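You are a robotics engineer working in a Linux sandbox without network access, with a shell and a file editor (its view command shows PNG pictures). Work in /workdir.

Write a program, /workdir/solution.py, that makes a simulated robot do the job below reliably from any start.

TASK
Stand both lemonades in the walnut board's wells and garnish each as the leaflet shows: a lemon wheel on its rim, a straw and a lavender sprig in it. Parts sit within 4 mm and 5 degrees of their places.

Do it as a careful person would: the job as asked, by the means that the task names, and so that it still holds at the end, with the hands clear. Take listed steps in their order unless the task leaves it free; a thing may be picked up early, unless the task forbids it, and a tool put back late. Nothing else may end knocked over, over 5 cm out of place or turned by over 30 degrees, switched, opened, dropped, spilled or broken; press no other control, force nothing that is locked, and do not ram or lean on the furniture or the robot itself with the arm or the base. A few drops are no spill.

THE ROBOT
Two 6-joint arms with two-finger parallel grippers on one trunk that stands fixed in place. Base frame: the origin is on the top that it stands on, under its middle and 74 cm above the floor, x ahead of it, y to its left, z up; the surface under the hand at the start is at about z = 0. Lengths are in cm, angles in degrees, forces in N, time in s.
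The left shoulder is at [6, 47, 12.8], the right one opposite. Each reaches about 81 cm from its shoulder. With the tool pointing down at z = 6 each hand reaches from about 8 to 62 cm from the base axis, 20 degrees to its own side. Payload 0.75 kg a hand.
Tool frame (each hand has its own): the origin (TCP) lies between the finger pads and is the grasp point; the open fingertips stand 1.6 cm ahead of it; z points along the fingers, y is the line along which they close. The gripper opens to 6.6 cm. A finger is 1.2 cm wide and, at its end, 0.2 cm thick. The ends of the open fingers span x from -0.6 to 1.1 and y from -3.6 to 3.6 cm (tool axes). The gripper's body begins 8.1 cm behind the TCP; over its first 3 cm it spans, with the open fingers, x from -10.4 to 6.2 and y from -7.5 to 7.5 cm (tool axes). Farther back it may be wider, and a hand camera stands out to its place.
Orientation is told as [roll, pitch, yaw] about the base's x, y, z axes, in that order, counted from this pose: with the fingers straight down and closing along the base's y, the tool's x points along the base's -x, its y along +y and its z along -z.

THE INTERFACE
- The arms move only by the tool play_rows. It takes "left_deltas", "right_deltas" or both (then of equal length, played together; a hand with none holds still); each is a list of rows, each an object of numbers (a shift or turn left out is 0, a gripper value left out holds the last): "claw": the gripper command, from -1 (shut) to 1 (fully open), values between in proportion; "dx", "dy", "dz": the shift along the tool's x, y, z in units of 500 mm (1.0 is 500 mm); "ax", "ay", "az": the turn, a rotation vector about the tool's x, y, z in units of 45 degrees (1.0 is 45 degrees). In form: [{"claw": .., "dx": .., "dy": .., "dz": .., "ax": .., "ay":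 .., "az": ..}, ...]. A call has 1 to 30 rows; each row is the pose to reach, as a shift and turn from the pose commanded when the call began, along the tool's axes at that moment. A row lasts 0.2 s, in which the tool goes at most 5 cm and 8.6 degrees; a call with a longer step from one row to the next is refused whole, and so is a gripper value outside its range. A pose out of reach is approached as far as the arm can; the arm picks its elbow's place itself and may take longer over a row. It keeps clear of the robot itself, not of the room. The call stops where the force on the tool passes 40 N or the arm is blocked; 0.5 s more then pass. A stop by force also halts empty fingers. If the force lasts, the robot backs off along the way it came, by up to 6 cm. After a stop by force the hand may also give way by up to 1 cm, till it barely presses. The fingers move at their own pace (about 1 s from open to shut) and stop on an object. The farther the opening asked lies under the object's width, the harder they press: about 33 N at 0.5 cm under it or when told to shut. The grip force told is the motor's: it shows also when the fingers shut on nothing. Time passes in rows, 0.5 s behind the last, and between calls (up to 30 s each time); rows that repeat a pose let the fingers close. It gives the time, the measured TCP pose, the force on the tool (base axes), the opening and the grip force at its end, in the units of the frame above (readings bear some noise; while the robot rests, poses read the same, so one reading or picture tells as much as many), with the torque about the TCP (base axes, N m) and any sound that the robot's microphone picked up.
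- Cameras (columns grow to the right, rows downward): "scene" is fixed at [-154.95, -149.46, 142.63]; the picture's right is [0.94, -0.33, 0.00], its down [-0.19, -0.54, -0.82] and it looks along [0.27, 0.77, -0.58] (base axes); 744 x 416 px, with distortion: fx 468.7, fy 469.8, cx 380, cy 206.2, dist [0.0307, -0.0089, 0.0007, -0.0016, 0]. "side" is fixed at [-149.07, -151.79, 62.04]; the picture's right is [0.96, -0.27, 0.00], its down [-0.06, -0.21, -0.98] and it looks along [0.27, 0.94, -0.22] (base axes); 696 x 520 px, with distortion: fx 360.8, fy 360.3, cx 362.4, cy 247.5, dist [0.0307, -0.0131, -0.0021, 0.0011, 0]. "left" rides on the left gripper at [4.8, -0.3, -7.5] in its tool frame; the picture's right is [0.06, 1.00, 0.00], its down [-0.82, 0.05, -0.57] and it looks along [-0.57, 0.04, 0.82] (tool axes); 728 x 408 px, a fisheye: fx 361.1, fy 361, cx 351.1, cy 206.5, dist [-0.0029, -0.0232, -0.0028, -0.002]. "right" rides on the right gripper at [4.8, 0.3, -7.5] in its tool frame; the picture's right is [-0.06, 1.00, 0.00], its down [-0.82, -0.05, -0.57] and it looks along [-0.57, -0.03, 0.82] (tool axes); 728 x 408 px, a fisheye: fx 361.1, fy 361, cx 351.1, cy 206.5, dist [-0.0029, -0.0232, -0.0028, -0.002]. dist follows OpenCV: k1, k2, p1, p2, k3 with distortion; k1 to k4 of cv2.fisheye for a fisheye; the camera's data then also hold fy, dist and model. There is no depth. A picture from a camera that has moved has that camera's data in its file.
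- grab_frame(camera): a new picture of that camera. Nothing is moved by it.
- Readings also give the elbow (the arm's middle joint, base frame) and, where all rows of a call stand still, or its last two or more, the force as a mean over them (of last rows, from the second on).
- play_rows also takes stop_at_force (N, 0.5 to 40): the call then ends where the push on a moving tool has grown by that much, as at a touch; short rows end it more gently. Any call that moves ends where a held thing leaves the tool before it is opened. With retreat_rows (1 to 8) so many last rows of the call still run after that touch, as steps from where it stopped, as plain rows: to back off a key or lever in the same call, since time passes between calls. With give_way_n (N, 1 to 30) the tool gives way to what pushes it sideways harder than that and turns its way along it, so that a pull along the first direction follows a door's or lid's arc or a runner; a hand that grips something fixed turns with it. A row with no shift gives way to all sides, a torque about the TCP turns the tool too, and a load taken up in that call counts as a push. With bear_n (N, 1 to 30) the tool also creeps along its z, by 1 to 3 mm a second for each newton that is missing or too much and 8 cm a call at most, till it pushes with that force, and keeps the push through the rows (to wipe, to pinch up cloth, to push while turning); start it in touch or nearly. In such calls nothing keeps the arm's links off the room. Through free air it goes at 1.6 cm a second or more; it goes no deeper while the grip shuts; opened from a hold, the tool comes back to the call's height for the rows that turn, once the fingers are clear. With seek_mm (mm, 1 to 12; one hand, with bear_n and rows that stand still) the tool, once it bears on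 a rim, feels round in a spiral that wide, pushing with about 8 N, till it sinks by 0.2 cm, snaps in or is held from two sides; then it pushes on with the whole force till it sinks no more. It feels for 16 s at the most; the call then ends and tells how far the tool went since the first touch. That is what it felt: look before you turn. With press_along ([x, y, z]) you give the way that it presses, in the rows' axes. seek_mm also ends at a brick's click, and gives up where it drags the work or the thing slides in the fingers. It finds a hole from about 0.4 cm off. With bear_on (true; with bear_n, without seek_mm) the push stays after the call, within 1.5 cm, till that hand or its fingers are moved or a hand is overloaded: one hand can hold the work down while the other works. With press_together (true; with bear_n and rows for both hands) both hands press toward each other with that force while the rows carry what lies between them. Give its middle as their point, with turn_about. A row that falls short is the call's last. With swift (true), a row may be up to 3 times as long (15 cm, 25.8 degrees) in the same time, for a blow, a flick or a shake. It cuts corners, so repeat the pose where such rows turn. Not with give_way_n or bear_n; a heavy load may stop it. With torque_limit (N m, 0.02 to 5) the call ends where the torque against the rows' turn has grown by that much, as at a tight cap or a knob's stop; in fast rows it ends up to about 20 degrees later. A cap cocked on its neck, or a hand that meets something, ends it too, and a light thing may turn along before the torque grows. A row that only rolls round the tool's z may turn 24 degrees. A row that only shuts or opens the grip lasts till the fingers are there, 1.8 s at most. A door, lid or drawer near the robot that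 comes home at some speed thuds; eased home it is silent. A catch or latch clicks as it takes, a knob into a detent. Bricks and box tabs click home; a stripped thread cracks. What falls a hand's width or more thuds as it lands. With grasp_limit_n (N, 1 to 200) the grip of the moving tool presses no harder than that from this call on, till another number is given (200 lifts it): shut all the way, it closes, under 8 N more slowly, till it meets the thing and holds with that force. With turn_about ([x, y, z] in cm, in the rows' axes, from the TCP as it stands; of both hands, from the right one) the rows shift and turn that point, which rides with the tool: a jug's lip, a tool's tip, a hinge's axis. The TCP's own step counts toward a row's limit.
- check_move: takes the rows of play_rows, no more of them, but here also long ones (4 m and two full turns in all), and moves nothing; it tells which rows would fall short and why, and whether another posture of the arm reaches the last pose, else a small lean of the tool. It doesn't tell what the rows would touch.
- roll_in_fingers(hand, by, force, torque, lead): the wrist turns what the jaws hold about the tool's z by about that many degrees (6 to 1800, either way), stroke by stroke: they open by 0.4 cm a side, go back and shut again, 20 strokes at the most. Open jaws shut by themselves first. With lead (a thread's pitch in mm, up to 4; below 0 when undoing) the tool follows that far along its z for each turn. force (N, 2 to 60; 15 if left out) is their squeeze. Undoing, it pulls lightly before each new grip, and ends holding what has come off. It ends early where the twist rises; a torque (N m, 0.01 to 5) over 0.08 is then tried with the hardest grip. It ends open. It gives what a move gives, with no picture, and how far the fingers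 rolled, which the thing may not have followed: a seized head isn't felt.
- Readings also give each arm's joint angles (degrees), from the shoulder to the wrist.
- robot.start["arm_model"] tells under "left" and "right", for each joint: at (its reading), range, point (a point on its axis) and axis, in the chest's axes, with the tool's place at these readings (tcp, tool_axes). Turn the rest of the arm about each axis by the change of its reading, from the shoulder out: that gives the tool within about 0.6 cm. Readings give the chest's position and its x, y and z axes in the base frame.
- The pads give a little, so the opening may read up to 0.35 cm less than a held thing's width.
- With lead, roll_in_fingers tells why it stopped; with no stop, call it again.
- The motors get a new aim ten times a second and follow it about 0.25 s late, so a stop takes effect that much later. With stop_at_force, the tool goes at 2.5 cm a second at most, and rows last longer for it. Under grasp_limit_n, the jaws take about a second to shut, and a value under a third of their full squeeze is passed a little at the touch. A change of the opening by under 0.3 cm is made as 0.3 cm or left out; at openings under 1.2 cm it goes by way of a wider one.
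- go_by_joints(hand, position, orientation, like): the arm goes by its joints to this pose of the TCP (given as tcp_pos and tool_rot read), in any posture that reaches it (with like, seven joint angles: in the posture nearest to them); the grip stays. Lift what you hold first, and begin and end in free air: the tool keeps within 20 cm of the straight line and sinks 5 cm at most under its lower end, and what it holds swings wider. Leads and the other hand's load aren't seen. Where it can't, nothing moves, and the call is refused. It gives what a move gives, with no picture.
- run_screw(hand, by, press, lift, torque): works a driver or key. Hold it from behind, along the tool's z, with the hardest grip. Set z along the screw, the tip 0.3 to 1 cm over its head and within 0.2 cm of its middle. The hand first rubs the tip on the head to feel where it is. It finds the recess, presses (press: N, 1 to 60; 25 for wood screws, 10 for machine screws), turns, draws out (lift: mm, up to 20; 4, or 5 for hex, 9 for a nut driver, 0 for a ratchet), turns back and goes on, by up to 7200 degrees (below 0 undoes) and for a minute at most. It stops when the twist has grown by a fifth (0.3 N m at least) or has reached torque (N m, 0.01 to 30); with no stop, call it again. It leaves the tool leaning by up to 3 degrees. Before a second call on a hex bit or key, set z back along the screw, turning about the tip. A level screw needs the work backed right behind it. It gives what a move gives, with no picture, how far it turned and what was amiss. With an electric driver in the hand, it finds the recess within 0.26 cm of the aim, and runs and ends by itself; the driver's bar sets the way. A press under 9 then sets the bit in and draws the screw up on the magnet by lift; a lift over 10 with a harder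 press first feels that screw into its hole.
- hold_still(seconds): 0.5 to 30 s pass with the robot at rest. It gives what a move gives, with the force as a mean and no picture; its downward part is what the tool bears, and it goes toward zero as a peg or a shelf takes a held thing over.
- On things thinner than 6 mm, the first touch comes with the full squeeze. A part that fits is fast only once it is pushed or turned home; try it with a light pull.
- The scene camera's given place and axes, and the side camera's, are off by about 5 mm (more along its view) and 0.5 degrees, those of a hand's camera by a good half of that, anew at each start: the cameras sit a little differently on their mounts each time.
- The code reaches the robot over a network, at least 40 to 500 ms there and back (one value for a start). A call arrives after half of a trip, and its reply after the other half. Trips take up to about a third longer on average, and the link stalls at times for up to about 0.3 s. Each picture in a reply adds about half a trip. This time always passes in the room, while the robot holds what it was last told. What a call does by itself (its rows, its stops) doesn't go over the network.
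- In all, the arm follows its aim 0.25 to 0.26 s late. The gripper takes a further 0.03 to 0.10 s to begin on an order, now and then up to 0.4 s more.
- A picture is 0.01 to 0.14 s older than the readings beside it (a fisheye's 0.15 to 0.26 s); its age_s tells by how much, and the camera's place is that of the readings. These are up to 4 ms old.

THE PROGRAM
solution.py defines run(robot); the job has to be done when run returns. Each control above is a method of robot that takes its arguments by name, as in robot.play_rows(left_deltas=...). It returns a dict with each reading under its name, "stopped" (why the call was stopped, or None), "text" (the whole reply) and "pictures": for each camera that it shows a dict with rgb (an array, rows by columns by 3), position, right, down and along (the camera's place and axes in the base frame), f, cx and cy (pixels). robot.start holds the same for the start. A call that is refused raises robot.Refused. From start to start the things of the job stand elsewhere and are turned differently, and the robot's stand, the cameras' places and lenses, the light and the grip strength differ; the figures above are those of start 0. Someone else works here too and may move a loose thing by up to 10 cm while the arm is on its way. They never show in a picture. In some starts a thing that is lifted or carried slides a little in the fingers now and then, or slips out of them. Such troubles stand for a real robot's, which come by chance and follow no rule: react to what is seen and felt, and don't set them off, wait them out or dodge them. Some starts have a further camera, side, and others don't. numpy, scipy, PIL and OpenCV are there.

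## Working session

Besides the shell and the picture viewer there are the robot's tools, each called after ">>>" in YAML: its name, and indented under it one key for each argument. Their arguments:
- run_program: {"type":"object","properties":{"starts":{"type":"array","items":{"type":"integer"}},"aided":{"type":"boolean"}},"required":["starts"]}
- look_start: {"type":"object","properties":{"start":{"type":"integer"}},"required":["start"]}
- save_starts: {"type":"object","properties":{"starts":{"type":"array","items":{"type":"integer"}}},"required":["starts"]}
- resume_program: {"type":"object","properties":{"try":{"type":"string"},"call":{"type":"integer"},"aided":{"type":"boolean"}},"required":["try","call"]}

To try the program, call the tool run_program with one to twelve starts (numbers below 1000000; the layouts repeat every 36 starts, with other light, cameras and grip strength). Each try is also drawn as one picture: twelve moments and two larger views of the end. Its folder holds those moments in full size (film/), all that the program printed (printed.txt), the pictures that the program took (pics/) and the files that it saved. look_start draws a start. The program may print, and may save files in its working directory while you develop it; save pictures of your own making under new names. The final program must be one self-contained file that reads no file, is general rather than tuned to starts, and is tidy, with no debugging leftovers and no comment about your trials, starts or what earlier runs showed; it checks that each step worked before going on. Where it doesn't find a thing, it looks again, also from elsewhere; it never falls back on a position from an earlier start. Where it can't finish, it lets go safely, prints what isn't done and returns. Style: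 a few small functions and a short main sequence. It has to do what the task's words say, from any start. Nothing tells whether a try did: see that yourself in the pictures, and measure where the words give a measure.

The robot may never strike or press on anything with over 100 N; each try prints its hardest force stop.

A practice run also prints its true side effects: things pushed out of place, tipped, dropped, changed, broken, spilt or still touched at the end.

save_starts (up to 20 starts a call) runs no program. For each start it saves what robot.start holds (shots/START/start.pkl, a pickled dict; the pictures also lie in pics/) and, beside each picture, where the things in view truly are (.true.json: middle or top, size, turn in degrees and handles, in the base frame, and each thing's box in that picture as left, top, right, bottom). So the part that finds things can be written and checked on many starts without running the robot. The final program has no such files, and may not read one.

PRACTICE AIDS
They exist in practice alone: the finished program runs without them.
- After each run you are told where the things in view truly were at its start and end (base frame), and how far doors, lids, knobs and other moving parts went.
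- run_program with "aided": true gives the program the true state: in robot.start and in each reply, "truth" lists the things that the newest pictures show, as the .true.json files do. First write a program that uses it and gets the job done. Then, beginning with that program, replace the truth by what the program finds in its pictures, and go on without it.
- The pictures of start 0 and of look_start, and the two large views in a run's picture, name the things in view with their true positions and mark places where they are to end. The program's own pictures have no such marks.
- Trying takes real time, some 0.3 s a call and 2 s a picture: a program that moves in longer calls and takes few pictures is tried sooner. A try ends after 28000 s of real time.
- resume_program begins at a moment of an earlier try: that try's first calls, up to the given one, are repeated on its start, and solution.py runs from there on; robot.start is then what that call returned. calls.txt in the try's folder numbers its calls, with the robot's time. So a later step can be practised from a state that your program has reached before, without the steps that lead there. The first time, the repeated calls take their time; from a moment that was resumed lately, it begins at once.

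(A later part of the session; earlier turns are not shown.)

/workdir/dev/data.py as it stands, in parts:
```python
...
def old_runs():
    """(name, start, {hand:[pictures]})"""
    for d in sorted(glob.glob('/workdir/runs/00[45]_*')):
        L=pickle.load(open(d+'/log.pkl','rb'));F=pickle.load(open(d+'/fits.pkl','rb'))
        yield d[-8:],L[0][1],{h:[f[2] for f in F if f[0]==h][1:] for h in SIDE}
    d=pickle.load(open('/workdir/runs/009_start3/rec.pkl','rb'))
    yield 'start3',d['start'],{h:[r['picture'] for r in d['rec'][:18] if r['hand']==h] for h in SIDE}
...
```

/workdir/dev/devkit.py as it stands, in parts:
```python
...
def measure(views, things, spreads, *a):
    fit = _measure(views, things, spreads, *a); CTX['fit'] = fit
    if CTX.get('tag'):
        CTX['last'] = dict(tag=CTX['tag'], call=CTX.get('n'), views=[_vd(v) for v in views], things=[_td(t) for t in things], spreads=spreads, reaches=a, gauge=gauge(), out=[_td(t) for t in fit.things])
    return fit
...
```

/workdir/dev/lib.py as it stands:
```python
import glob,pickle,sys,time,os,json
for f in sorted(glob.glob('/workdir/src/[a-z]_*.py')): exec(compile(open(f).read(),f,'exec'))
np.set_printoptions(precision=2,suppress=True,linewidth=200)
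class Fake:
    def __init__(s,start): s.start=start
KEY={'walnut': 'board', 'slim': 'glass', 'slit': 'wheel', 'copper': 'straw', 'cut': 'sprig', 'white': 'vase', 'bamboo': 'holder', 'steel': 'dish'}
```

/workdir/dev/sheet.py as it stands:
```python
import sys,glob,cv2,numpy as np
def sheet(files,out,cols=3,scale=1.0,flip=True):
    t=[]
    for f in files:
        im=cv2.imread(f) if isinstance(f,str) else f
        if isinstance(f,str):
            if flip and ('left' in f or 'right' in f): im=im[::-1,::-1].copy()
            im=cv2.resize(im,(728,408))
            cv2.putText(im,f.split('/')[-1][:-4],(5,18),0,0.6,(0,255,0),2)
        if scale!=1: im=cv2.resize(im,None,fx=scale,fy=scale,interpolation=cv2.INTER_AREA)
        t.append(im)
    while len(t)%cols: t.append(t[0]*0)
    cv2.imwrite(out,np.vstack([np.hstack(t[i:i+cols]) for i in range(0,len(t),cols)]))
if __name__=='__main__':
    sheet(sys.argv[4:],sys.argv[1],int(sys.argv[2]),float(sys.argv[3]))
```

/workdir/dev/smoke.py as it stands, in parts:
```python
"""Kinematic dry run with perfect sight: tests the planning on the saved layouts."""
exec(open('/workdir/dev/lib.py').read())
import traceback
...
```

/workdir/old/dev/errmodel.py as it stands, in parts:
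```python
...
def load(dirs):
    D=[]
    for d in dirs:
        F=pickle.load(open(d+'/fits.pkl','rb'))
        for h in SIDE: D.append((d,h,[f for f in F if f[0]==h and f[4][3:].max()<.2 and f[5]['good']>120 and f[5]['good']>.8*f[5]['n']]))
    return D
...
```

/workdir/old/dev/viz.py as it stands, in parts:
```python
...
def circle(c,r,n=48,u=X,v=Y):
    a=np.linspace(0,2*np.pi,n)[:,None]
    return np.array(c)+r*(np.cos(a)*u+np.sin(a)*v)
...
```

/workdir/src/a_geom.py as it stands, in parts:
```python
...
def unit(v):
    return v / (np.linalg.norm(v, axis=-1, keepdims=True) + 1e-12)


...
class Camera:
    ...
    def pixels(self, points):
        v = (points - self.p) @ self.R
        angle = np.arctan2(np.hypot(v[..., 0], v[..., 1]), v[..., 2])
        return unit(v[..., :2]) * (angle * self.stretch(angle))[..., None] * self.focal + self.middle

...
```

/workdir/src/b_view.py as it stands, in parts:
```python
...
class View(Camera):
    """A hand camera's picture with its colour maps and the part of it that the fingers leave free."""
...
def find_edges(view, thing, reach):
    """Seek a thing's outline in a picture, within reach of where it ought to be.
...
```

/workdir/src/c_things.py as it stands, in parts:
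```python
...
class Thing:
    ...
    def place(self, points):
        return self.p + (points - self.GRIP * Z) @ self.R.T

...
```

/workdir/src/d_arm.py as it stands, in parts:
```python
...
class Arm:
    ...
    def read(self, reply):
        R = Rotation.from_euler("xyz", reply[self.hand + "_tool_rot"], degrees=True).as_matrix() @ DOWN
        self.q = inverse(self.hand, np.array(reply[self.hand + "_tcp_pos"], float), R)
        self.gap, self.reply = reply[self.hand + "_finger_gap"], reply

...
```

```bash
cd /workdir && cat /tmp/smoke.txt | cut -c1-260 && grep -v settle runs/015_start0/out.txt | cut -c1-210 | head -90
```

```text
0 | placed 8 t 733 calls 508 pics 136 cpu 60
1 | placed 8 t 745 calls 513 pics 136 cpu 50
2 | placed 8 t 753 calls 511 pics 136 cpu 61
3 | placed 8 t 727 calls 510 pics 136 cpu 54
4 | placed 8 t 727 calls 508 pics 136 cpu 61
5 | placed 8 t 732 calls 510 pics 136 cpu 58
6 | placed 8 t 733 calls 511 pics 136 cpu 63
7 | placed 8 t 773 calls 513 pics 136 cpu 73
8 | placed 8 t 758 calls 510 pics 136 cpu 72
9 | placed 8 t 743 calls 509 pics 136 cpu 66
10 | placed 8 t 731 calls 506 pics 136 cpu 60
11 | placed 8 t 722 calls 504 pics 136 cpu 70
12 | placed 8 t 731 calls 510 pics 136 cpu 50
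13 | placed 8 t 714 calls 507 pics 136 cpu 51
14 | placed 8 t 778 calls 514 pics 136 cpu 54
15 | placed 8 t 766 calls 516 pics 136 cpu 45
16 | placed 8 t 745 calls 510 pics 136 cpu 53
17 | placed 8 t 774 calls 516 pics 136 cpu 49
18 | placed 8 t 772 calls 516 pics 136 cpu 49
19 | placed 8 t 735 calls 512 pics 136 cpu 41
20 | placed 8 t 757 calls 509 pics 136 cpu 54
21 | placed 8 t 725 calls 507 pics 136 cpu 46
22 | placed 8 t 741 calls 510 pics 136 cpu 43
23 | placed 8 t 762 calls 515 pics 136 cpu 46
24 | placed 8 t 714 calls 505 pics 136 cpu 45
25 | placed 8 t 759 calls 509 pics 136 cpu 55
26 | placed 8 t 733 calls 507 pics 136 cpu 47
27 | placed 8 t 747 calls 510 pics 136 cpu 54
28 | placed 8 t 730 calls 509 pics 136 cpu 48
29 | placed 8 t 746 calls 513 pics 136 cpu 45
30 | placed 8 t 773 calls 514 pics 136 cpu 58
31 | placed 8 t 772 calls 516 pics 136 cpu 49
32 | placed 8 t 743 calls 510 pics 136 cpu 47
no lemon wheel is to be seen
no lemon wheel is to be seen
no lemon wheel is to be seen
no lemon wheel is to be seen
no lemon wheel is to be seen
not done: lemon wheel 1
33 | placed 7 t 666 calls 448 pics 119 cpu 39
34 | placed 8 t 775 calls 514 pics 136 cpu 56
35 | placed 8 t 768 calls 513 pics 136 cpu 57
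  92   274 p24    stock Glass at [15.46 18.51  7.3 ] tilt 0.37 | err [-0.02  0.08 -0.2 ] true tilt 0
  92   274 p24    stock Glass at [10.93 33.7   7.33] tilt 0.42 | err [-0.13  0.08 -0.17] true tilt 0
  92   274 p24    stock Sprig at [27.75 19.42 11.36] tilt 24.26 | err [0.16 0.17 0.16] true tilt 23
  92   274 p24    stock Sprig at [34.99 28.78 10.98] tilt 24.05 | err [-0.08  0.22 -0.22] true tilt 23
  92   274 p24    stock Wheel at [  3.68 -27.19   3.29] tilt 0.52 yaw 149.5 | err [-0.19 -0.1   0.09] true tilt 0 yawerr 1.4
  92   274 p24    stock Wheel at [  6.59 -22.37   3.29] tilt 0.14 yaw 147.9 | err [-0.27  0.01  0.09] true tilt 0 yawerr -0.2
  92   274 p24    stock Straw at [ 26.25 -28.55  10.28] tilt 0.65 | err [-0.02 -0.2  -0.32] true tilt 0
  92   274 p24    stock Straw at [ 25.2  -22.99  10.14] tilt 0.84 | err [ 0.04 -0.04 -0.46] true tilt 0
  92   274 p24  ADD Glass 1
  94   278 p24    grip 6.6 left [ 19.07  37.88  33.16 -50.29  10.25  -0.08] F [-0.8, 1.2, -0.9] gap 6.59
 100   291 p26    sight #0 Glass at [15.33 18.56  7.49] tilt 0.32 | err [-0.15  0.13 -0.01] true tilt 0 | q 23:120/44:124 sd 0.12 0.16
 104   302 p27    sight #1 Glass at [15.59 18.42  7.49] tilt 0.41 | err [ 0.11 -0.01 -0.01] true tilt 0 | q 53:95/19:124/44:124 sd 0.07 0.15
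 107   306 p28    sight #2 Glass at [15.6  18.4   7.49] tilt 0.44 | err [ 0.11 -0.03 -0.01] true tilt 0 | q 60:95/54:95/20:124/45:124 sd 0.06 0.14
 110   309 p29    sight #3 Glass at [15.59 18.38  7.51] tilt 0.44 | err [ 0.11 -0.05  0.01] true tilt 0 | q 43:95/60:95/54:95/21:122/46:124 sd 0.05 0.13
 117   320 p29    grip 0 left [ 15.67  18.53  12.73 -83.88  30.64  -0.33] F [-0.4, 1.2, 0.0] gap 5.57
 133   349 p32    compare #4 Glass at [19.7  -6.94 11.63] tilt 1.59 | err [ 0.17 -0.08  0.13] true tilt 1 | q 33:124/45:124/7:75 120:146/116:177/1:29 sd 0.07 0.30
 150   375 p35    compare #5 Glass at [19.54 -6.91  9.05] tilt 0.68 | err [ 0.   -0.05 -0.15] true tilt 1 | q 29:109/41:124/8:75 61:134/122:150/12:43 sd 0.07 0.34
 168   403 p38    compare #6 Glass at [19.53 -6.65  8.44] tilt 0.41 | err [0.   0.12 0.04] true tilt 0 | q 31:118/41:124/13:71 146:178/112:178/18:47 sd 0.07 0.36
 169   406 p38    grip 6.6 left [ 19.56  -6.76  13.49 -72.76  30.3    0.56] F [-0.6, 1.4, -1.1] gap 6.57
 178   421 p41    compare #7 Glass at [19.53 -6.74  8.43] tilt 0.54 | err [0.   0.03 0.13] true tilt 0 | q 42:124/54:117/52:91 93:139/147:177/13:40 sd 0.06 0.23
 178   421 p41  ADDED True
 178   421 p41  ADD Glass 0
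 180   428 p41    grip 6.6 left [ 18.18  -3.17  20.8  -72.69  30.75   0.6 ] F [0.2, -0.3, -0.4] gap 6.57
 186   442 p43    sight #8 Glass at [10.75 33.77  7.65] tilt 0.35 | err [-0.31  0.15  0.15] true tilt 0 | q 43:115/34:124 sd 0.10 0.17
 190   452 p44    sight #9 Glass at [10.93 33.66  7.62] tilt 0.19 | err [-0.13  0.04  0.12] true tilt 0 | q 72:99/44:116/29:124 sd 0.06 0.15
 193   456 p45    sight #10 Glass at [11.01 33.69  7.59] tilt 0.24 | err [-0.05  0.06  0.09] true tilt 0 | q 56:101/72:101/42:116/31:124 sd 0.04 0.14
 196   460 p46    sight #11 Glass at [11.09 33.66  7.6 ] tilt 0.43 | err [0.03 0.04 0.1 ] true tilt 0 | q 49:101/56:102/72:101/40:115/33:124 sd 0.03 0.12
 198   464 p46    grip 0 left [ 10.93  33.62  12.76 -35.8   22.47  -0.24] F [-0.1, 0.1, -0.2] gap 5.54
 212   492 p49    compare #12 Glass at [20.42  5.04 11.51] tilt 0.42 | err [ 0.11 -0.1   0.01] true tilt 0 | q 32:124/20:124/26:83 107:144/92:137/24:93 sd 0.08 0.30
 227   515 p52    compare #13 Glass at [20.32  5.28  9.38] tilt 0.23 | err [ 0.02 -0.15  0.08] true tilt 0 | q 23:124/31:124/24:75 91:171/107:144/25:96 sd 0.08 0.30
 245   552 p55    compare #14 Glass at [20.63  5.38  8.42] tilt 0.74 | err [0.12 0.14 0.12] true tilt 0 | q 23:102/41:124/25:75 86:123/111:151/24:94 sd 0.06 0.27
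 246   554 p55    grip 6.6 left [ 20.61   5.22  13.44 -70.77  22.78  -0.35] F [-1.0, -1.7, -0.1] gap 6.59
 256   572 p58    compare #15 Glass at [20.61  5.39  8.39] tilt 0.44 | err [0.1  0.15 0.09] true tilt 0 | q 30:110/20:103/60:94 66:114/86:123/35:111 sd 0.06 0.29
 256   572 p58  ADDED True
 256   572 p58  ADD Wheel 0
 258   578 p58    grip 6.6 right [ 27.73  -4.69  14.31 144.81  34.97  14.28] F [-1.8, -2.4, 0.0] gap 6.59
 265   599 p60    sight #16 Wheel at [  6.73 -22.1    3.21] tilt 0.31 yaw 145.6 | err [-0.13  0.28  0.01] true tilt 0 yawerr -2.5 | q 25:65/38:79 sd 0.11 0.48
 268   607 p61    sight #17 Wheel at [  6.64 -22.15   3.14] tilt 0.61 yaw 146.6 | err [-0.22  0.24 -0.06] true tilt 0 yawerr -1.5 | q 48:65/27:65/40:79 sd 0.09 0.45
 271   611 p62    sight #18 Wheel at [  6.63 -22.08   3.13] tilt 1.02 yaw 146.6 | err [-0.22  0.31 -0.07] true tilt 0 yawerr -1.5 | q 51:65/47:66/27:65/41:79 sd 0.07 0.44
 274   614 p63    sight #19 Wheel at [  6.63 -22.06   3.1 ] tilt 1.30 yaw 146.5 | err [-0.23  0.32 -0.1 ] true tilt 0 yawerr -1.6 | q 48:65/51:64/48:66/26:65/42:79 sd 0.07 0.44
 277   623 p63    grip 0 right [  6.58 -22.11   5.97 146.74  20.93  -1.38] F [0.5, 0.8, -0.4] gap 0.5
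 293   656 p66    compare #20 Wheel at [20.36  8.03 20.62] tilt 5.83 yaw 85.7 | err [ 0.06 -0.11  0.02] true tilt 1 yawerr -0.4 | q 42:79/40:65/23:37 105:177/78:122/0:0 56:124/34:115/18:22 sd 0.06 1.27
 313   698 p69    compare #21 Wheel at [20.8   7.85 18.68] tilt 4.07 yaw 85.5 | err [ 0.19 -0.09 -0.02] true tilt 6 yawerr -1.6 | q 31:65/52:69/23:38 66:135/64:123/7:40 44:124/66:124/36:43 sd 0.05 1.00
 334   729 p72    compare #22 Wheel at [20.88  7.85 15.42] tilt 4.32 yaw 86.6 | err [ 0.07 -0.08 -0.08] true tilt 1 yawerr -0.5 | q 43:79/35:65/24:38 30:67/66:133/0:40 34:112/40:124/42:56 sd 0.09 1.21
 335   732 p72    grip 6.6 right [21.09  8.06 18.08 87.17 18.75  1.11] F [-0.5, -1.3, -1.1] gap 6.59
 345   753 p75    compare #23 Wheel at [20.93  7.78 15.38] tilt 3.19 yaw 88.2 | err [ 0.13 -0.16 -0.02] true tilt 2 yawerr 1.1 | q 73:79/43:65/32:66 55:83/73:159/5:39 52:117/43:124/47:51 sd 0.05 0.86
 347   761 p75    grip 6.6 right [21.11  5.5  25.51 87.06 19.01  0.99] F [1.1, 1.3, 0.1] gap 6.59
 353   772 p77    sight #24 Wheel at [21.03  8.04 15.27] tilt 3.12 yaw 89.5 | err [ 0.22  0.1  -0.13] true tilt 2 yawerr 2.4 | q 42:79/41:65 sd 0.09 2.59
 356   779 p78    sight #25 Wheel at [21.18  8.06 15.2 ] tilt 1.41 yaw 86.6 | err [ 0.38  0.13 -0.2 ] true tilt 2 yawerr -0.5 | q 19:65/49:79/37:79 sd 0.12 2.55
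 359   783 p79    sight #26 Wheel at [21.05  8.11 15.17] tilt 0.70 yaw 87.2 | err [ 0.25  0.17 -0.23] true tilt 2 yawerr 0.1 | q 22:64/30:65/48:79/40:79 sd 0.11 2.20
 363   788 p80    sight #27 Wheel at [21.01  8.12 15.12] tilt 2.99 yaw 86.7 | err [ 0.21  0.18 -0.28] true tilt 2 yawerr -0.4 | q 33:65/32:64/31:65/53:79/40:79 sd 0.08 1.46
 370   802 p80    grip 0 right [21.08  8.08 17.9  86.38 32.29  0.35] F [0.6, 0.3, -0.3] gap 0.5
 386   829 p83    compare #28 Wheel at [20.39  7.37 20.67] tilt 4.01 yaw 87.8 | err [-0.11 -0.07 -0.03] true tilt 1 yawerr 1.7 | q 47:79/39:79/23:42 97:132/70:149/0:0 53:124/50:121/14:14 sd 0.05 0.93
 406   864 p86    compare #29 Wheel at [20.52  7.78 18.93] tilt 0.83 yaw 84.2 | err [-0.29 -0.06  0.13] true tilt 3 yawerr 0.1 | q 49:66/28:65/22:40 73:140/61:140/0:0 63:113/33:124/21:24 sd 0.06 1.18
 428   902 p89    compare #30 Wheel at [20.73  7.95 15.51] tilt 0.73 yaw 86.7 | err [ 0.03 -0.09  0.01] true tilt 4 yawerr 0.6 | q 33:65/51:79/24:40 39:74/54:127/0:0 28:115/53:124/37:52 sd 0.06 0.83
 429   905 p89    grip 6.6 right [21.01  8.27 17.99 86.55 30.56  0.3 ] F [-0.7, -0.7, 0.4] gap 6.58
 439   925 p92    compare #31 Wheel at [20.9   7.97 15.44] tilt 0.61 yaw 85.9 | err [0.29 0.03 0.04] true tilt 2 yawerr -0.2 | q 74:79/46:65/34:64 54:83/39:73/0:0 46:117/32:113/35:45 sd 0.05 0.73
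 439   925 p92  ADDED True
 439   925 p92  ADD Wheel 1
 441   932 p92    grip 6.6 right [20.87  4.22 24.75 86.39 30.64  0.54] F [0.6, 1.3, -0.4] gap 6.58
 448   950 p94    sight #32 Wheel at [  3.72 -26.84   3.25] tilt 0.38 yaw 146.9 | err [-0.04  0.25  0.05] true tilt 0 yawerr -1.2 | q 43:65/36:79 sd 0.09 0.48
 451   957 p95    sight #33 Wheel at [  3.69 -26.97   3.2 ] tilt 0.59 yaw 146.8 | err [-0.08  0.12  0.  ] true tilt 0 yawerr -1.3 | q 46:66/48:65/40:79 sd 0.08 0.47
 455   962 p96    sight #34 Wheel at [  3.68 -26.92   3.21] tilt 0.56 yaw 147.1 | err [-0.09  0.18  0.01] true tilt 0 yawerr -1.0 | q 42:65/46:66/48:65/40:79 sd 0.08 0.45
 459   967 p97    sight #35 Wheel at [  3.67 -26.87   3.22] tilt 0.33 yaw 147.2 | err [-0.09  0.22  0.02] true tilt 0 yawerr -0.9 | q 45:65/43:65/44:66/48:65/41:79 sd 0.07 0.44
 462   976 p97    grip 0 right [  3.68 -26.8    5.96 146.91  20.22   0.3 ] F [0.3, -0.6, 0.5] gap 0.66
 477  1009 p100   compare #36 Wheel at [19.31 -9.49 19.57] tilt 3.40 yaw 85.4 | err [ 0.18 -0.02 -0.03] true tilt 4 yawerr -0.7 | q 57:79/41:65/34:42 42:83/14:36/41:85 44:99/55:96/51:85 sd 0.08 1.65
 494  1042 p103   compare #37 Wheel at [19.42 -9.62 18.73] tilt 1.07 yaw 86.9 | err [ 0.19 -0.06  0.03] true tilt 7 yawerr 0.8 | q 52:79/27:60/33:43 90:145/25:71/39:84 61:120/28:124/46:81 sd 0.08 1.91
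 512  1073 p106   compare #38 Wheel at [19.35 -9.53 15.49] tilt 1.80 yaw 86.4 | err [0.01 0.03 0.09] true tilt 4 yawerr 0.3 | q 41:79/36:79/29:43 53:92/32:86/39:71 30:108/58:99/29:64 sd 0.09 2.53
 513  1076 p106   grip 6.6 right [19.55 -9.7  18.93 85.41 22.04  0.6 ] F [0.6, 0.5, 1.0] gap 6.54
 522  1094 p109   compare #39 Wheel at [19.14 -9.54 15.47] tilt 2.14 yaw 85.7 | err [-0.19  0.02  0.07] true tilt 2 yawerr -0.4 | q 34:65/44:79/48:66 31:72/51:60/67:122 51:109/32:113/66:102 sd 0.07 1.12
 522  1094 p109 ADDED True
 522  1094 p109 ADD Straw 0
 524  1100 p109   grip 6.6 right [ 19.49 -12.68  26.18  85.42  22.05   0.62] F [0.5, 0.1, -0.1] gap 6.54
 530  1114 p111   sight #40 Straw at [ 26.24 -28.44  10.46] tilt 0.58 | err [ 0.07 -0.09 -0.14] true tilt 0 | q 63:83/86:93 sd 0.11 0.25
 533  1119 p112   sight #41 Straw at [ 26.09 -28.65  10.2 ] tilt 0.73 | err [-0.08 -0.3  -0.4 ] true tilt 0 | q 40:49/70:85/76:96 sd 0.08 0.23
 536  1123 p113   sight #42 Straw at [ 26.21 -28.55  10.26] tilt 0.82 | err [ 0.05 -0.2  -0.34] true tilt 0 | q 56:57/43:49/71:85/79:96 sd 0.09 0.22
 539  1127 p114   sight #43 Straw at [ 26.25 -28.47  10.28] tilt 0.80 | err [ 0.08 -0.12 -0.32] true tilt 0 | q 53:58/57:57/44:49/72:85/79:96 sd 0.09 0.21
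 543  1137 p114   grip 0 right [ 26.12 -28.79  19.62  53.95  39.71   1.23] F [0.1, 0.4, 0.7] gap 0.67
 556  1168 p117   compare #44 Straw at [23.26  2.93 28.81] tilt 0.48 | err [ 0.45 -0.01  0.11] true tilt 0 | q 72:96/55:65/29:30 48:80/70:146/0:0 56:101/63:108/0:0 42:57/49:65/0:0 sd 0.08 0.17
 572  1192 p120   compare #45 Straw at [21.24  4.41 27.11] tilt 0.35 | err [ 0.23 -0.12  0.11] true tilt 1 | q 66:77/66:88/28:30 48:127/48:80/0:0 53:110/54:103/0:0 36:65/41:58/0:0 sd 0.08 0.16
 595  1238 p123   compare #46 Straw at [21.56  4.51 13.01] tilt 0.53 | err [ 0.15 -0.03  0.11] true tilt 1 | q 65:96/37:96/47:47 98:159/83:160/0:0 42:114/52:124/29:38 20:33/35:65/30:58 sd 0.05 0.28
 597  1243 p123   grip 6.6 right [21.39  4.27 21.33 72.5  40.15 -0.39] F [-0.9, -1.7, -1.2] gap 6.59
 606  1258 p126   compare #47 Straw at [21.46  4.42 12.07] tilt 0.04 | err [ 0.15 -0.12  0.07] true tilt 0 | q 61:96/89:96/69:70 107:173/91:146/0:0 47:124/51:124/37:50 36:65/34:52/32:65 sd 0.05 0.26
 606  1258 p126 ADDED True
 606  1258 p126 ADD Straw 1
 608  1266 p126   grip 6.6 right [19.71 -0.62 27.27 72.57 40.04 -0.58] F [-0.5, -0.5, -0.9] gap 6.59
 614  1279 p128   sight #48 Straw at [ 25.3  -22.89  10.54] tilt 0.84 | err [ 0.24 -0.03 -0.06] true tilt 0 | q 78:96/89:96 sd 0.08 0.22
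 617  1285 p129   sight #49 Straw at [ 25.16 -23.13  10.28] tilt 0.75 | err [ 0.1  -0.27 -0.32] true tilt 0 | q 45:50/75:96/90:96 sd 0.07 0.23
 621  1290 p130   sight #50 Straw at [ 25.26 -23.    10.31] tilt 0.76 | err [ 0.2  -0.15 -0.29] true tilt 0 | q 53:56/46:50/77:96/90:96 sd 0.08 0.21
 624  1293 p131   sight #51 Straw at [ 25.26 -22.94  10.33] tilt 0.80 | err [ 0.2  -0.09 -0.27] true tilt 0 | q 58:58/53:56/46:50/79:96/90:96 sd 0.08 0.20
```

View /workdir/runs/015_start0/film.png

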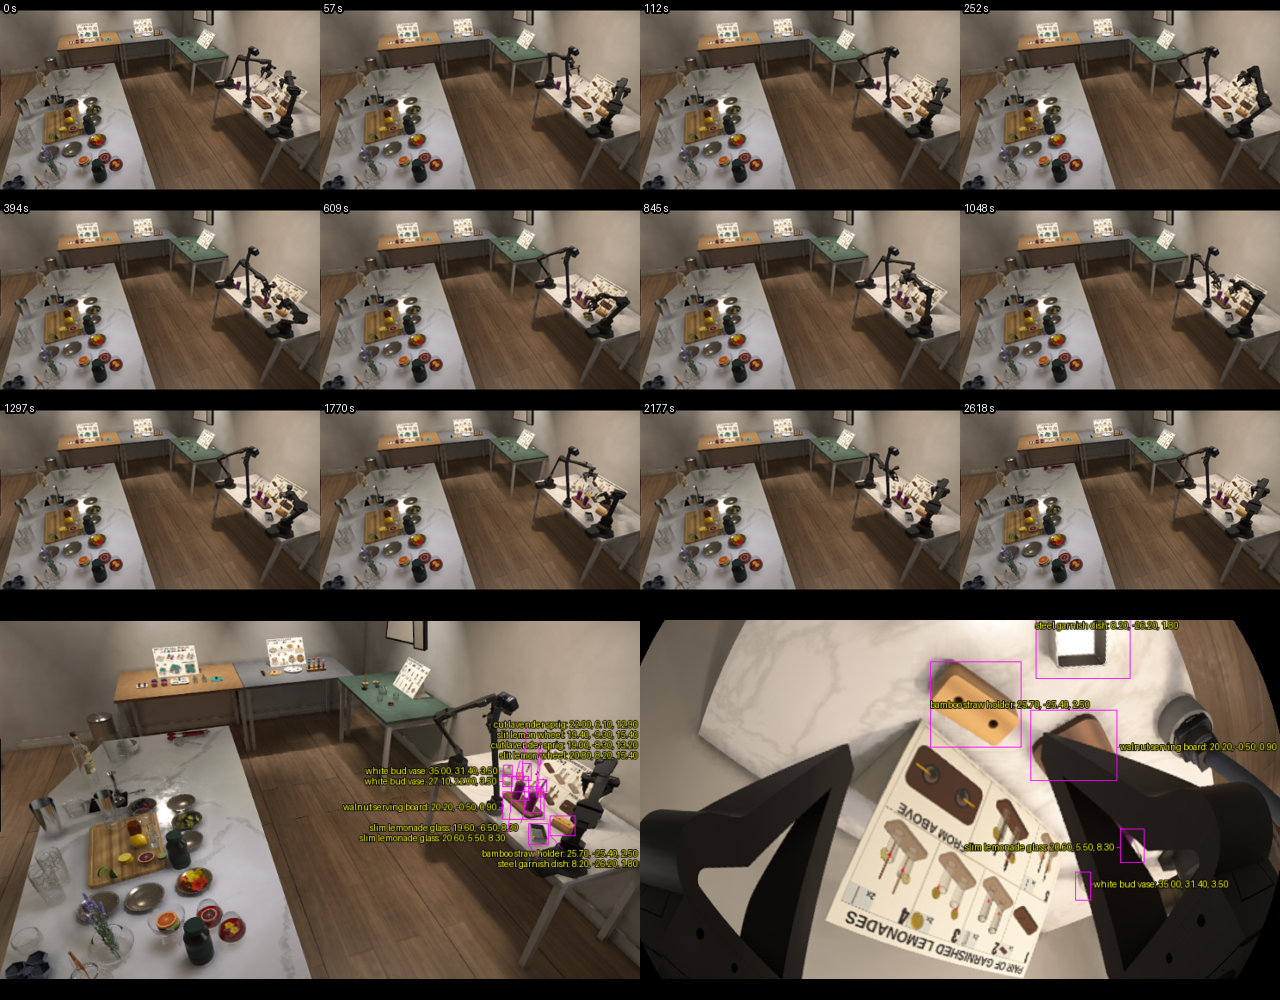

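```bash
cd /workdir && awk '$1>624' runs/015_start0/out.txt | sed -E 's/ \| q .* sd/ sd/; s/ F \[[^]]*\]//; s/  +/ /g' | awk '!(/settle [12] /) && !/sight/' | cut -c1-150 | head -120; tail -1 runs/015_start0/out.txt
```

```text
 627 1302 p131 grip 0 right [ 25.14 -23.32 19.63 48.87 39.29 0.27] gap 0.66
 633 1316 p131 settle 4 [0.07 0.02 0. ] [-0. 0.05 -0.09]
 641 1330 p134 compare #52 Straw at [22.04 -4.97 28.83] tilt 0.30 | err [ 0.31 -0.11 0.13] true tilt 0 sd 0.12 0.25
 647 1339 p134 settle 6 [ 0.01 0.14 -0.25] [-0.32 0.31 0.22]
 653 1348 p134 settle 6 [ 0.11 0.09 -0.28] [-0.5 0.02 -0.11]
 661 1358 p137 compare #53 Straw at [20.62 -6.42 26.62] tilt 1.09 | err [ 0.3 -0.16 0.02] true tilt 1 sd 0.11 0.24
 667 1367 p137 settle 6 [ 0.06 0.12 -0.32] [-0.43 0.24 -0.1 ]
 674 1382 p137 settle 7 [-0.03 0.04 -0.22] [-0.35 0.36 0.11]
 682 1395 p140 compare #54 Straw at [20.38 -6.43 12.92] tilt 0.84 | err [ 0.15 -0.17 0.12] true tilt 0 sd 0.05 0.24
 684 1399 p140 grip 6.6 right [20.48 -6.47 21.11 65.51 39.13 0.39] gap 6.59
 693 1414 p143 compare #55 Straw at [20.27 -6.44 12.04] tilt 0.08 | err [ 0.14 -0.08 0.04] true tilt 0 sd 0.06 0.26
 693 1414 p143 ADDED True
 693 1414 p143 ADD Sprig 1
 695 1419 p143 grip 6.6 left [ 10.53 5.37 17.38 -51.49 18.76 -18.85] gap 6.59
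 715 1452 p148 settle 3 [-0. -0.05 0.09] [-0.1 0.07 0.02]
 716 1458 p148 grip 0 left [ 28.08 15.62 21.23 -65.25 25.52 8.76] gap 1.01
 721 1471 p148 settle 3 [ 0.05 -0.05 0.05] [-0.16 0.02 -0.15]
 729 1487 p151 compare #60 Sprig at [16.99 -4.53 30.67] tilt 0.75 | err [0.36 0.04 0.27] true tilt 0 sd 0.10 0.23
 735 1497 p151 settle 6 [-0.06 0.08 0.18] [-0.04 0.1 0.06]
 741 1505 p151 settle 6 [ 0.04 -0.04 0.03] [-0.07 -0.11 -0.04]
 749 1517 p154 compare #61 Sprig at [18.64 -6.2 28.57] tilt 0.42 | err [ 0.11 0.06 -0.03] true tilt 1 sd 0.10 0.21
 755 1531 p154 settle 4 [ 0.01 -0.03 -0.03] [-0.09 -0.08 -0.23]
 763 1546 p157 compare #62 Sprig at [18.88 -6.16 14.4 ] tilt 0.67 | err [ 0.15 0.1 -0.2 ] true tilt 0 sd 0.07 0.48
 781 1572 p157 settle 18 [ 0.05 -0.03 -0.06] [ 0.06 -0.07 0.12]
 782 1575 p157 grip 6.6 left [ 18.78 -5.51 24.8 -63.46 49.03 -0.51] gap 6.59
 791 1591 p160 compare #63 Sprig at [20.99 -5.43 13.38] tilt 14.26 | err [-0.04 0.33 0.18] true tilt 13 sd 0.07 1.26
 793 1598 p160 grip 6.6 left [ 16.01 -0.11 29.9 -63.72 48.87 -0.38] gap 6.59
 813 1637 p165 grip 0 left [ 23.92 -4.74 23.49 -99.27 61.03 -21.13] gap 0.97
 819 1654 p165 settle 3 [ 0.01 -0.04 -0.06] [-0.05 -0.03 -0.07]
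 827 1666 p168 compare #68 Sprig at [16.9 -4.71 30.44] tilt 1.20 | err [ 0.27 -0.04 0.04] true tilt 1 sd 0.12 0.23
 833 1675 p168 settle 6 [-0.01 -0.06 -0.19] [ 0.32 0.33 -0.02]
 836 1680 p168 settle 3 [-0.04 0.08 -0.03] [ 0.05 0.03 -0.15]
 845 1695 p171 compare #69 Sprig at [18.87 -6.03 28.6 ] tilt 0.29 | err [ 0.34 0.04 -0. ] true tilt 1 sd 0.10 0.29
 851 1704 p171 settle 6 [-0.05 0.07 0.04] [-0.09 -0.07 -0.05]
 858 1720 p171 settle 7 [-0.07 -0. 0.02] [-0.04 0.05 -0.09]
 867 1739 p174 compare #70 Sprig at [19.1 -5.15 14.72] tilt 3.34 | err [0.58 1.01 0.12] true tilt 1 sd 0.08 0.43
 876 1755 p174 settle 9 [-0.03 0.03 0.07] [ 0.11 0.09 -0.01]
 877 1757 p174 grip 6.6 left [ 19.08 -5.48 24.42 -123.25 57.13 -0.8 ] gap 6.57
 886 1773 p177 compare #71 Sprig at [21. -5.67 13.14] tilt 17.47 | err [0.17 0.29 0.14] true tilt 17 sd 0.08 0.93
 888 1779 p177 grip 6.6 left [ 22.97 0.02 28.66 -122.63 56.93 -1.22] gap 6.57
 912 1822 p182 settle 6 [ 0.04 -0.14 0.22] [-0.58 -0.36 -0.12]
 913 1828 p182 grip 0 left [ 24.1 -4.53 23.24 -78.19 46.31 -21.62] gap 0.9
 922 1847 p182 settle 6 [ 0.18 -0.01 -0.16] [ 0.15 -0.05 0.02]
 930 1864 p185 compare #76 Sprig at [17.11 -3.68 30.4 ] tilt 0.60 | err [0.18 0.09 0.3 ] true tilt 1 sd 0.15 0.31
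 936 1873 p185 settle 6 [-0.12 -0.05 -0.43] [ 0.54 0.28 -0.01]
 940 1879 p185 settle 4 [-0.01 0.04 0. ] [ 0.05 -0.2 0.07]
 949 1896 p188 compare #77 Sprig at [18.86 -5.85 28.9 ] tilt 1.05 | err [0.33 0.31 0.4 ] true tilt 1 sd 0.11 0.26
 954 1904 p188 settle 5 [-0.02 0. 0.02] [-0.01 -0.14 0.04]
 961 1919 p188 settle 7 [-0.06 -0.17 0.17] [-0.4 0.19 0.09]
 969 1934 p191 compare #78 Sprig at [18.72 -6.41 14.06] tilt 0.83 | err [ 0.19 0.06 -0.14] true tilt 1 sd 0.11 0.46
 977 1946 p191 settle 8 [-0.03 0. 0.04] [0.02 0.09 0.04]
 978 1948 p191 grip 6.6 left [ 18.8 -6.13 25.09 -76.25 39.75 0.67] gap 6.59
 987 1967 p194 compare #79 Sprig at [19.01 -7.95 13.05] tilt 11.39 | err [ 0.18 0.61 -0.15] true tilt 14 sd 0.11 0.71
 989 1974 p194 grip 6.6 left [ 17.44 -1.22 31.29 -76.09 39.76 0.35] gap 6.59
 995 1987 p196 ** there is no room to take the lavender sprig
 997 1990 p196 grip 6.6 left [ 14.22 -3.24 20.04 41.1 -8.15 -44.28] gap 6.59
1003 2003 p198 ** there is no room to take the lavender sprig
1003 2003 p198 ADDED False
1003 2003 p198 ** not done: lavender sprig 1
1003 2003 p198 ADD Sprig 0
1005 2007 p198 grip 6.6 left [ 25.2 -6.08 21.62 -116.17 28.26 4.62] gap 6.59
1024 2042 p203 grip 0 left [ 35.37 25.12 21.01 -59.31 34.74 17.03] gap 0.99
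1035 2071 p206 compare #86 Sprig at [17.55 3.27 30.32] tilt 1.20 | err [ 0.34 0.04 -0.18] true tilt 1 sd 0.14 0.28
1041 2080 p206 settle 6 [-0.01 -0.11 -0.13] [-0.07 0.1 -0.06]
1045 2086 p206 settle 4 [ 0.06 0.01 -0.02] [-0.06 -0.03 0.32]
1053 2098 p209 compare #87 Sprig at [19.75 4.85 28.94] tilt 0.34 | err [0.24 0.11 0.24] true tilt 0 sd 0.10 0.22
1061 2114 p209 settle 7 [ 0.05 0.03 -0.25] [ 0.29 -0.14 -0.02]
1069 2131 p212 compare #88 Sprig at [19.76 4.72 14.13] tilt 0.66 | err [ 0.15 0.08 -0.07] true tilt 0 sd 0.07 0.41
1077 2144 p212 settle 8 [-0.03 -0.01 -0.02] [-0.02 -0.05 -0.03]
1078 2146 p212 grip 6.6 left [ 19.18 5.09 24.33 -34.23 55.3 0.56] gap 6.57
1088 2168 p215 compare #89 Sprig at [22.04 3.78 13.79] tilt 12.46 | err [ 0.33 -0.06 0.59] true tilt 13 sd 0.09 0.71
1090 2177 p215 grip 6.6 left [ 13.69 8.74 28.57 -35.02 54.81 1.03] gap 6.57
1107 2210 p220 grip 0 left [ 23.96 3.48 23.56 -46.81 36.44 -7.96] gap 0.84
1114 2228 p220 settle 4 [-0.02 0.03 -0.09] [ 0.26 -0.14 0.01]
1122 2242 p223 compare #94 Sprig at [17.17 3.36 30.19] tilt 2.89 | err [ 0.26 -0.38 -0.11] true tilt 2 sd 0.12 0.30
1127 2250 p223 settle 5 [-0.03 -0.04 -0.05] [ 0.18 -0.04 -0.01]
1132 2257 p223 settle 5 [-0.04 -0.01 -0. ] [ 0.28 0.03 -0.12]
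1141 2277 p226 compare #95 Sprig at [19.61 4.78 28.57] tilt 0.75 | err [ 0.3 -0.25 -0.03] true tilt 0 sd 0.11 0.27
1144 2281 p226 settle 3 [0. 0.01 0.05] [-0.26 0.11 0.34]
1147 2291 p226 settle 3 [ 0.03 -0.02 -0. ] [ 0.06 -0. 0.02]
1155 2304 p229 compare #96 Sprig at [19.6 4.71 14.59] tilt 0.48 | err [ 0.09 -0.13 -0.01] true tilt 0 sd 0.07 0.43
1157 2309 p229 grip 6.6 left [ 19.4 5.12 24.47 -33.8 50.78 -0.05] gap 6.59
1166 2323 p232 compare #97 Sprig at [22.01 4.23 13.12] tilt 13.34 | err [ 0.2 0.19 -0.08] true tilt 14 sd 0.08 0.77
1168 2332 p232 grip 6.6 left [ 14.14 8.47 29.41 -34.41 50.92 0.18] gap 6.59
1186 2366 p237 settle 3 [ 0.06 -0.08 -0.05] [-0. 0.07 0.12]
1187 2371 p237 grip 0 left [ 24.19 3.83 23.76 -56.28 38.97 -10.92] gap 0.94
1196 2392 p237 settle 6 [ 0.04 -0.09 -0.21] [0.27 0.12 0.08]
1204 2408 p240 compare #102 Sprig at [17.75 3.4 30.47] tilt 2.21 | err [ 0.33 -0.23 0.17] true tilt 2 sd 0.10 0.29
1210 2418 p240 settle 6 [-0.04 0.01 -0.16] [ 0.15 0.11 -0.22]
1216 2426 p240 settle 6 [-0.02 -0.07 -0.19] [ 0.33 0.27 -0.12]
1224 2437 p243 compare #103 Sprig at [19.6 4.51 28.24] tilt 0.90 | err [ 0.19 -0.32 0.24] true tilt 0 sd 0.10 0.30
1230 2446 p243 settle 6 [ 0.03 -0.16 -0.16] [ 0.01 0.15 -0.33]
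1237 2461 p243 settle 7 [ 0. -0.05 -0.1 ] [0.11 0.04 0.02]
1246 2480 p246 compare #104 Sprig at [19.72 4.76 14.38] tilt 0.55 | err [ 0.21 -0.08 0.08] true tilt 0 sd 0.07 0.38
1251 2487 p246 settle 5 [-0.02 -0.05 -0.08] [ 0.06 -0.05 -0.26]
1252 2490 p246 grip 6.6 left [ 19.65 5.41 24.38 -93.72 50.67 -0.62] gap 6.58
1261 2506 p249 compare #105 Sprig at [22.01 6.14 12.82] tilt 14.66 | err [ 0.2 0.3 -0.08] true tilt 19 sd 0.08 0.87
1263 2514 p249 grip 6.6 left [ 20.17 11.5 29.31 -93.47 50.57 -0.58] gap 6.58
1269 2526 p251 ** the lavender sprig is not where it was
1280 2549 p254 grip 6.6 left [ 15.32 21.17 44.27 33.58 -29.49 -26.45] gap 6.58
1299 2589 p259 grip 0 left [ 25.04 7.69 23.5 -14.68 35.73 -19.4 ] gap 0.69
1300 2591 p259 grip 6.6 left [ 25.05 7.73 23.49 -14.68 35.73 -19.3 ] gap 6.55
1301 2594 p259 ** the fingers have missed the lavender sprig
1310 2612 p262 ADDED False
1310 2612 p262 ** not done: lavender sprig 0
1312 2618 p262 real 2499 s cpu 157
1312  2618 p262 real 2499 s cpu 157
```

```bash
cd /workdir && cat > dev/rec.py <<'E'
exec(open('/workdir/dev/lib.py').read())
exec(open('/workdir/dev/sheet.py').read().split("if __name__")[0])
import re
KEY={k:v.capitalize() if v in('board','glass','wheel','straw','sprig') else v for k,v in KEY.items()}
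MID=dict(Board=.85,Glass=7.5,Wheel=0,Straw=10,Sprig=11.5)
def thing(d): return globals()[d[0]](d[1],d[2])
class Run:
    def __init__(s,name):
        s.dir=glob.glob(f'/workdir/runs/{name}')[0];d=pickle.load(open(s.dir+'/rec.pkl','rb'));s.rec,s.pics,s.ready,s.d=d['rec'],d['pics'],d['ready'],d
        s.files=sorted((f for f in glob.glob(s.dir+'/pics/*.png') if not f.split('/')[-1].startswith('000_')),key=lambda f:int(f.split('/')[-1].split('_')[0]))[-len(s.pics):]
    def picture(s,k): return dict(s.pics[k],rgb=cv2.imread(s.files[k])[...,::-1].copy())
    def view(s,d):
        p,R=d['tool'];v=View(s.picture(d['k']),d['tool'],(R.T@(d['p']-p),R.T@d['R']),d['gap']);v.k=d['k'];return v
    def case(s,i):
        r=s.rec[i];return [s.view(d) for d in r['views']],[thing(t) for t in r['things']],r['spreads']
    def truth(s,i,name,near):
        r=s.rec[i];g=r['gauge'];T=[t for d in sorted(r['views'],key=lambda d:-d['k'])[:3] for t in s.pics[d['k']]['truth'] or [] if KEY.get(t['name'].split()[0])==name]
        if not T: return None
        t=min(T,key=lambda t:np.linalg.norm(g[1]@t['centre']+g[2]-near).round(0));return np.r_[g[1]@t['centre']+g[2],t['yaw']+g[0],t['tilt']]
def draw(view,curves,zoom=3,box=None,size=None,flip=True,gain=1.0,text=''):
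    """curves: list of (points, colour)"""
    px=[view.pixels(np.asarray(c[0]).reshape(-1,3)) for c in curves]
    if box is None:
        allp=np.vstack(px); c=(allp.min(0)+allp.max(0))/2
        if size is None: size=(200,140)
        box=(c-np.array(size)/2).round().astype(int).tolist()+list(size)
    x,y,w,h=box
    M=np.array([[zoom,0,-x*zoom],[0,zoom,-y*zoom]],float)
    im=cv2.warpAffine(np.clip(view.picture['rgb'][...,::-1]*gain,0,255).astype(np.uint8),M,(int(w*zoom),int(h*zoom)),flags=cv2.INTER_CUBIC)
    for p,c in zip(px,curves):
        for u in (p-[x,y])*zoom:
            if np.all(np.abs(u)<1e4): cv2.circle(im,tuple((u*16).astype(int).tolist()),16,c[1],-1,cv2.LINE_AA,4)
    if flip: im=im[::-1,::-1].copy()
    if text: cv2.putText(im,text,(4,16),0,0.5,(0,255,0),1,cv2.LINE_AA)
    return im
def overlay(view,things,zoom=3,size=(200,200),reach=.1,text='',gain=1.2,box=None):
    cur=[]
    for t in things:
        pts,sl,g,c=find_edges(view,t,reach);ok=np.abs(g)<1.2
        cur+=[(pts[ok],(0,255,0)),(pts[~ok],(0,0,255))]
    if not sum(len(c[0]) for c in cur): cur=[(things[0].p[None],(255,0,0))]
    return draw(view,cur,zoom,size=size,text=text,gain=gain,box=box)
def strip(view,t,lo=-1,hi=24,half=1.6,res=36,gain=1.3):
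    """The picture rectified onto the plane through a stick's axis."""
    side=unit(np.cross(t.R[:,2],view.p-t.p));z=np.arange(hi,lo,-1/res);u=np.arange(-half,half,1/res)
    P=t.place(np.outer(z,Z))[:,None]+u[:,None]*side;px=view.pixels(P).astype(np.float32)
    im=cv2.remap(np.clip(view.picture['rgb'][...,::-1]*gain,0,255).astype(np.uint8),px[...,0],px[...,1],cv2.INTER_CUBIC)
    im[::12,len(u)//2]=(0,0,255);return im
E
cat > /tmp/a.py <<'E'
exec(open('/workdir/dev/rec.py').read())
r=Run('015_start0');S=[];F=[]
for i in(60,61,62,87,88):
    V,T,sp=r.case(i);fit=measure(V,T,sp,*r.rec[i]['reaches'])
    S+=[strip(v,fit.things[0]) for v in fit.views[:2+(i in(61,62))]]
    if i in(61,62): F+=[overlay(v,fit.things,1,box=(0,0,728,408)) for v in fit.views]
cv2.imwrite('/tmp/s.png',np.hstack(S));sheet(F,'/tmp/f.png',3,.75)
E
python3 /tmp/a.py
```

```text
(no output)
```

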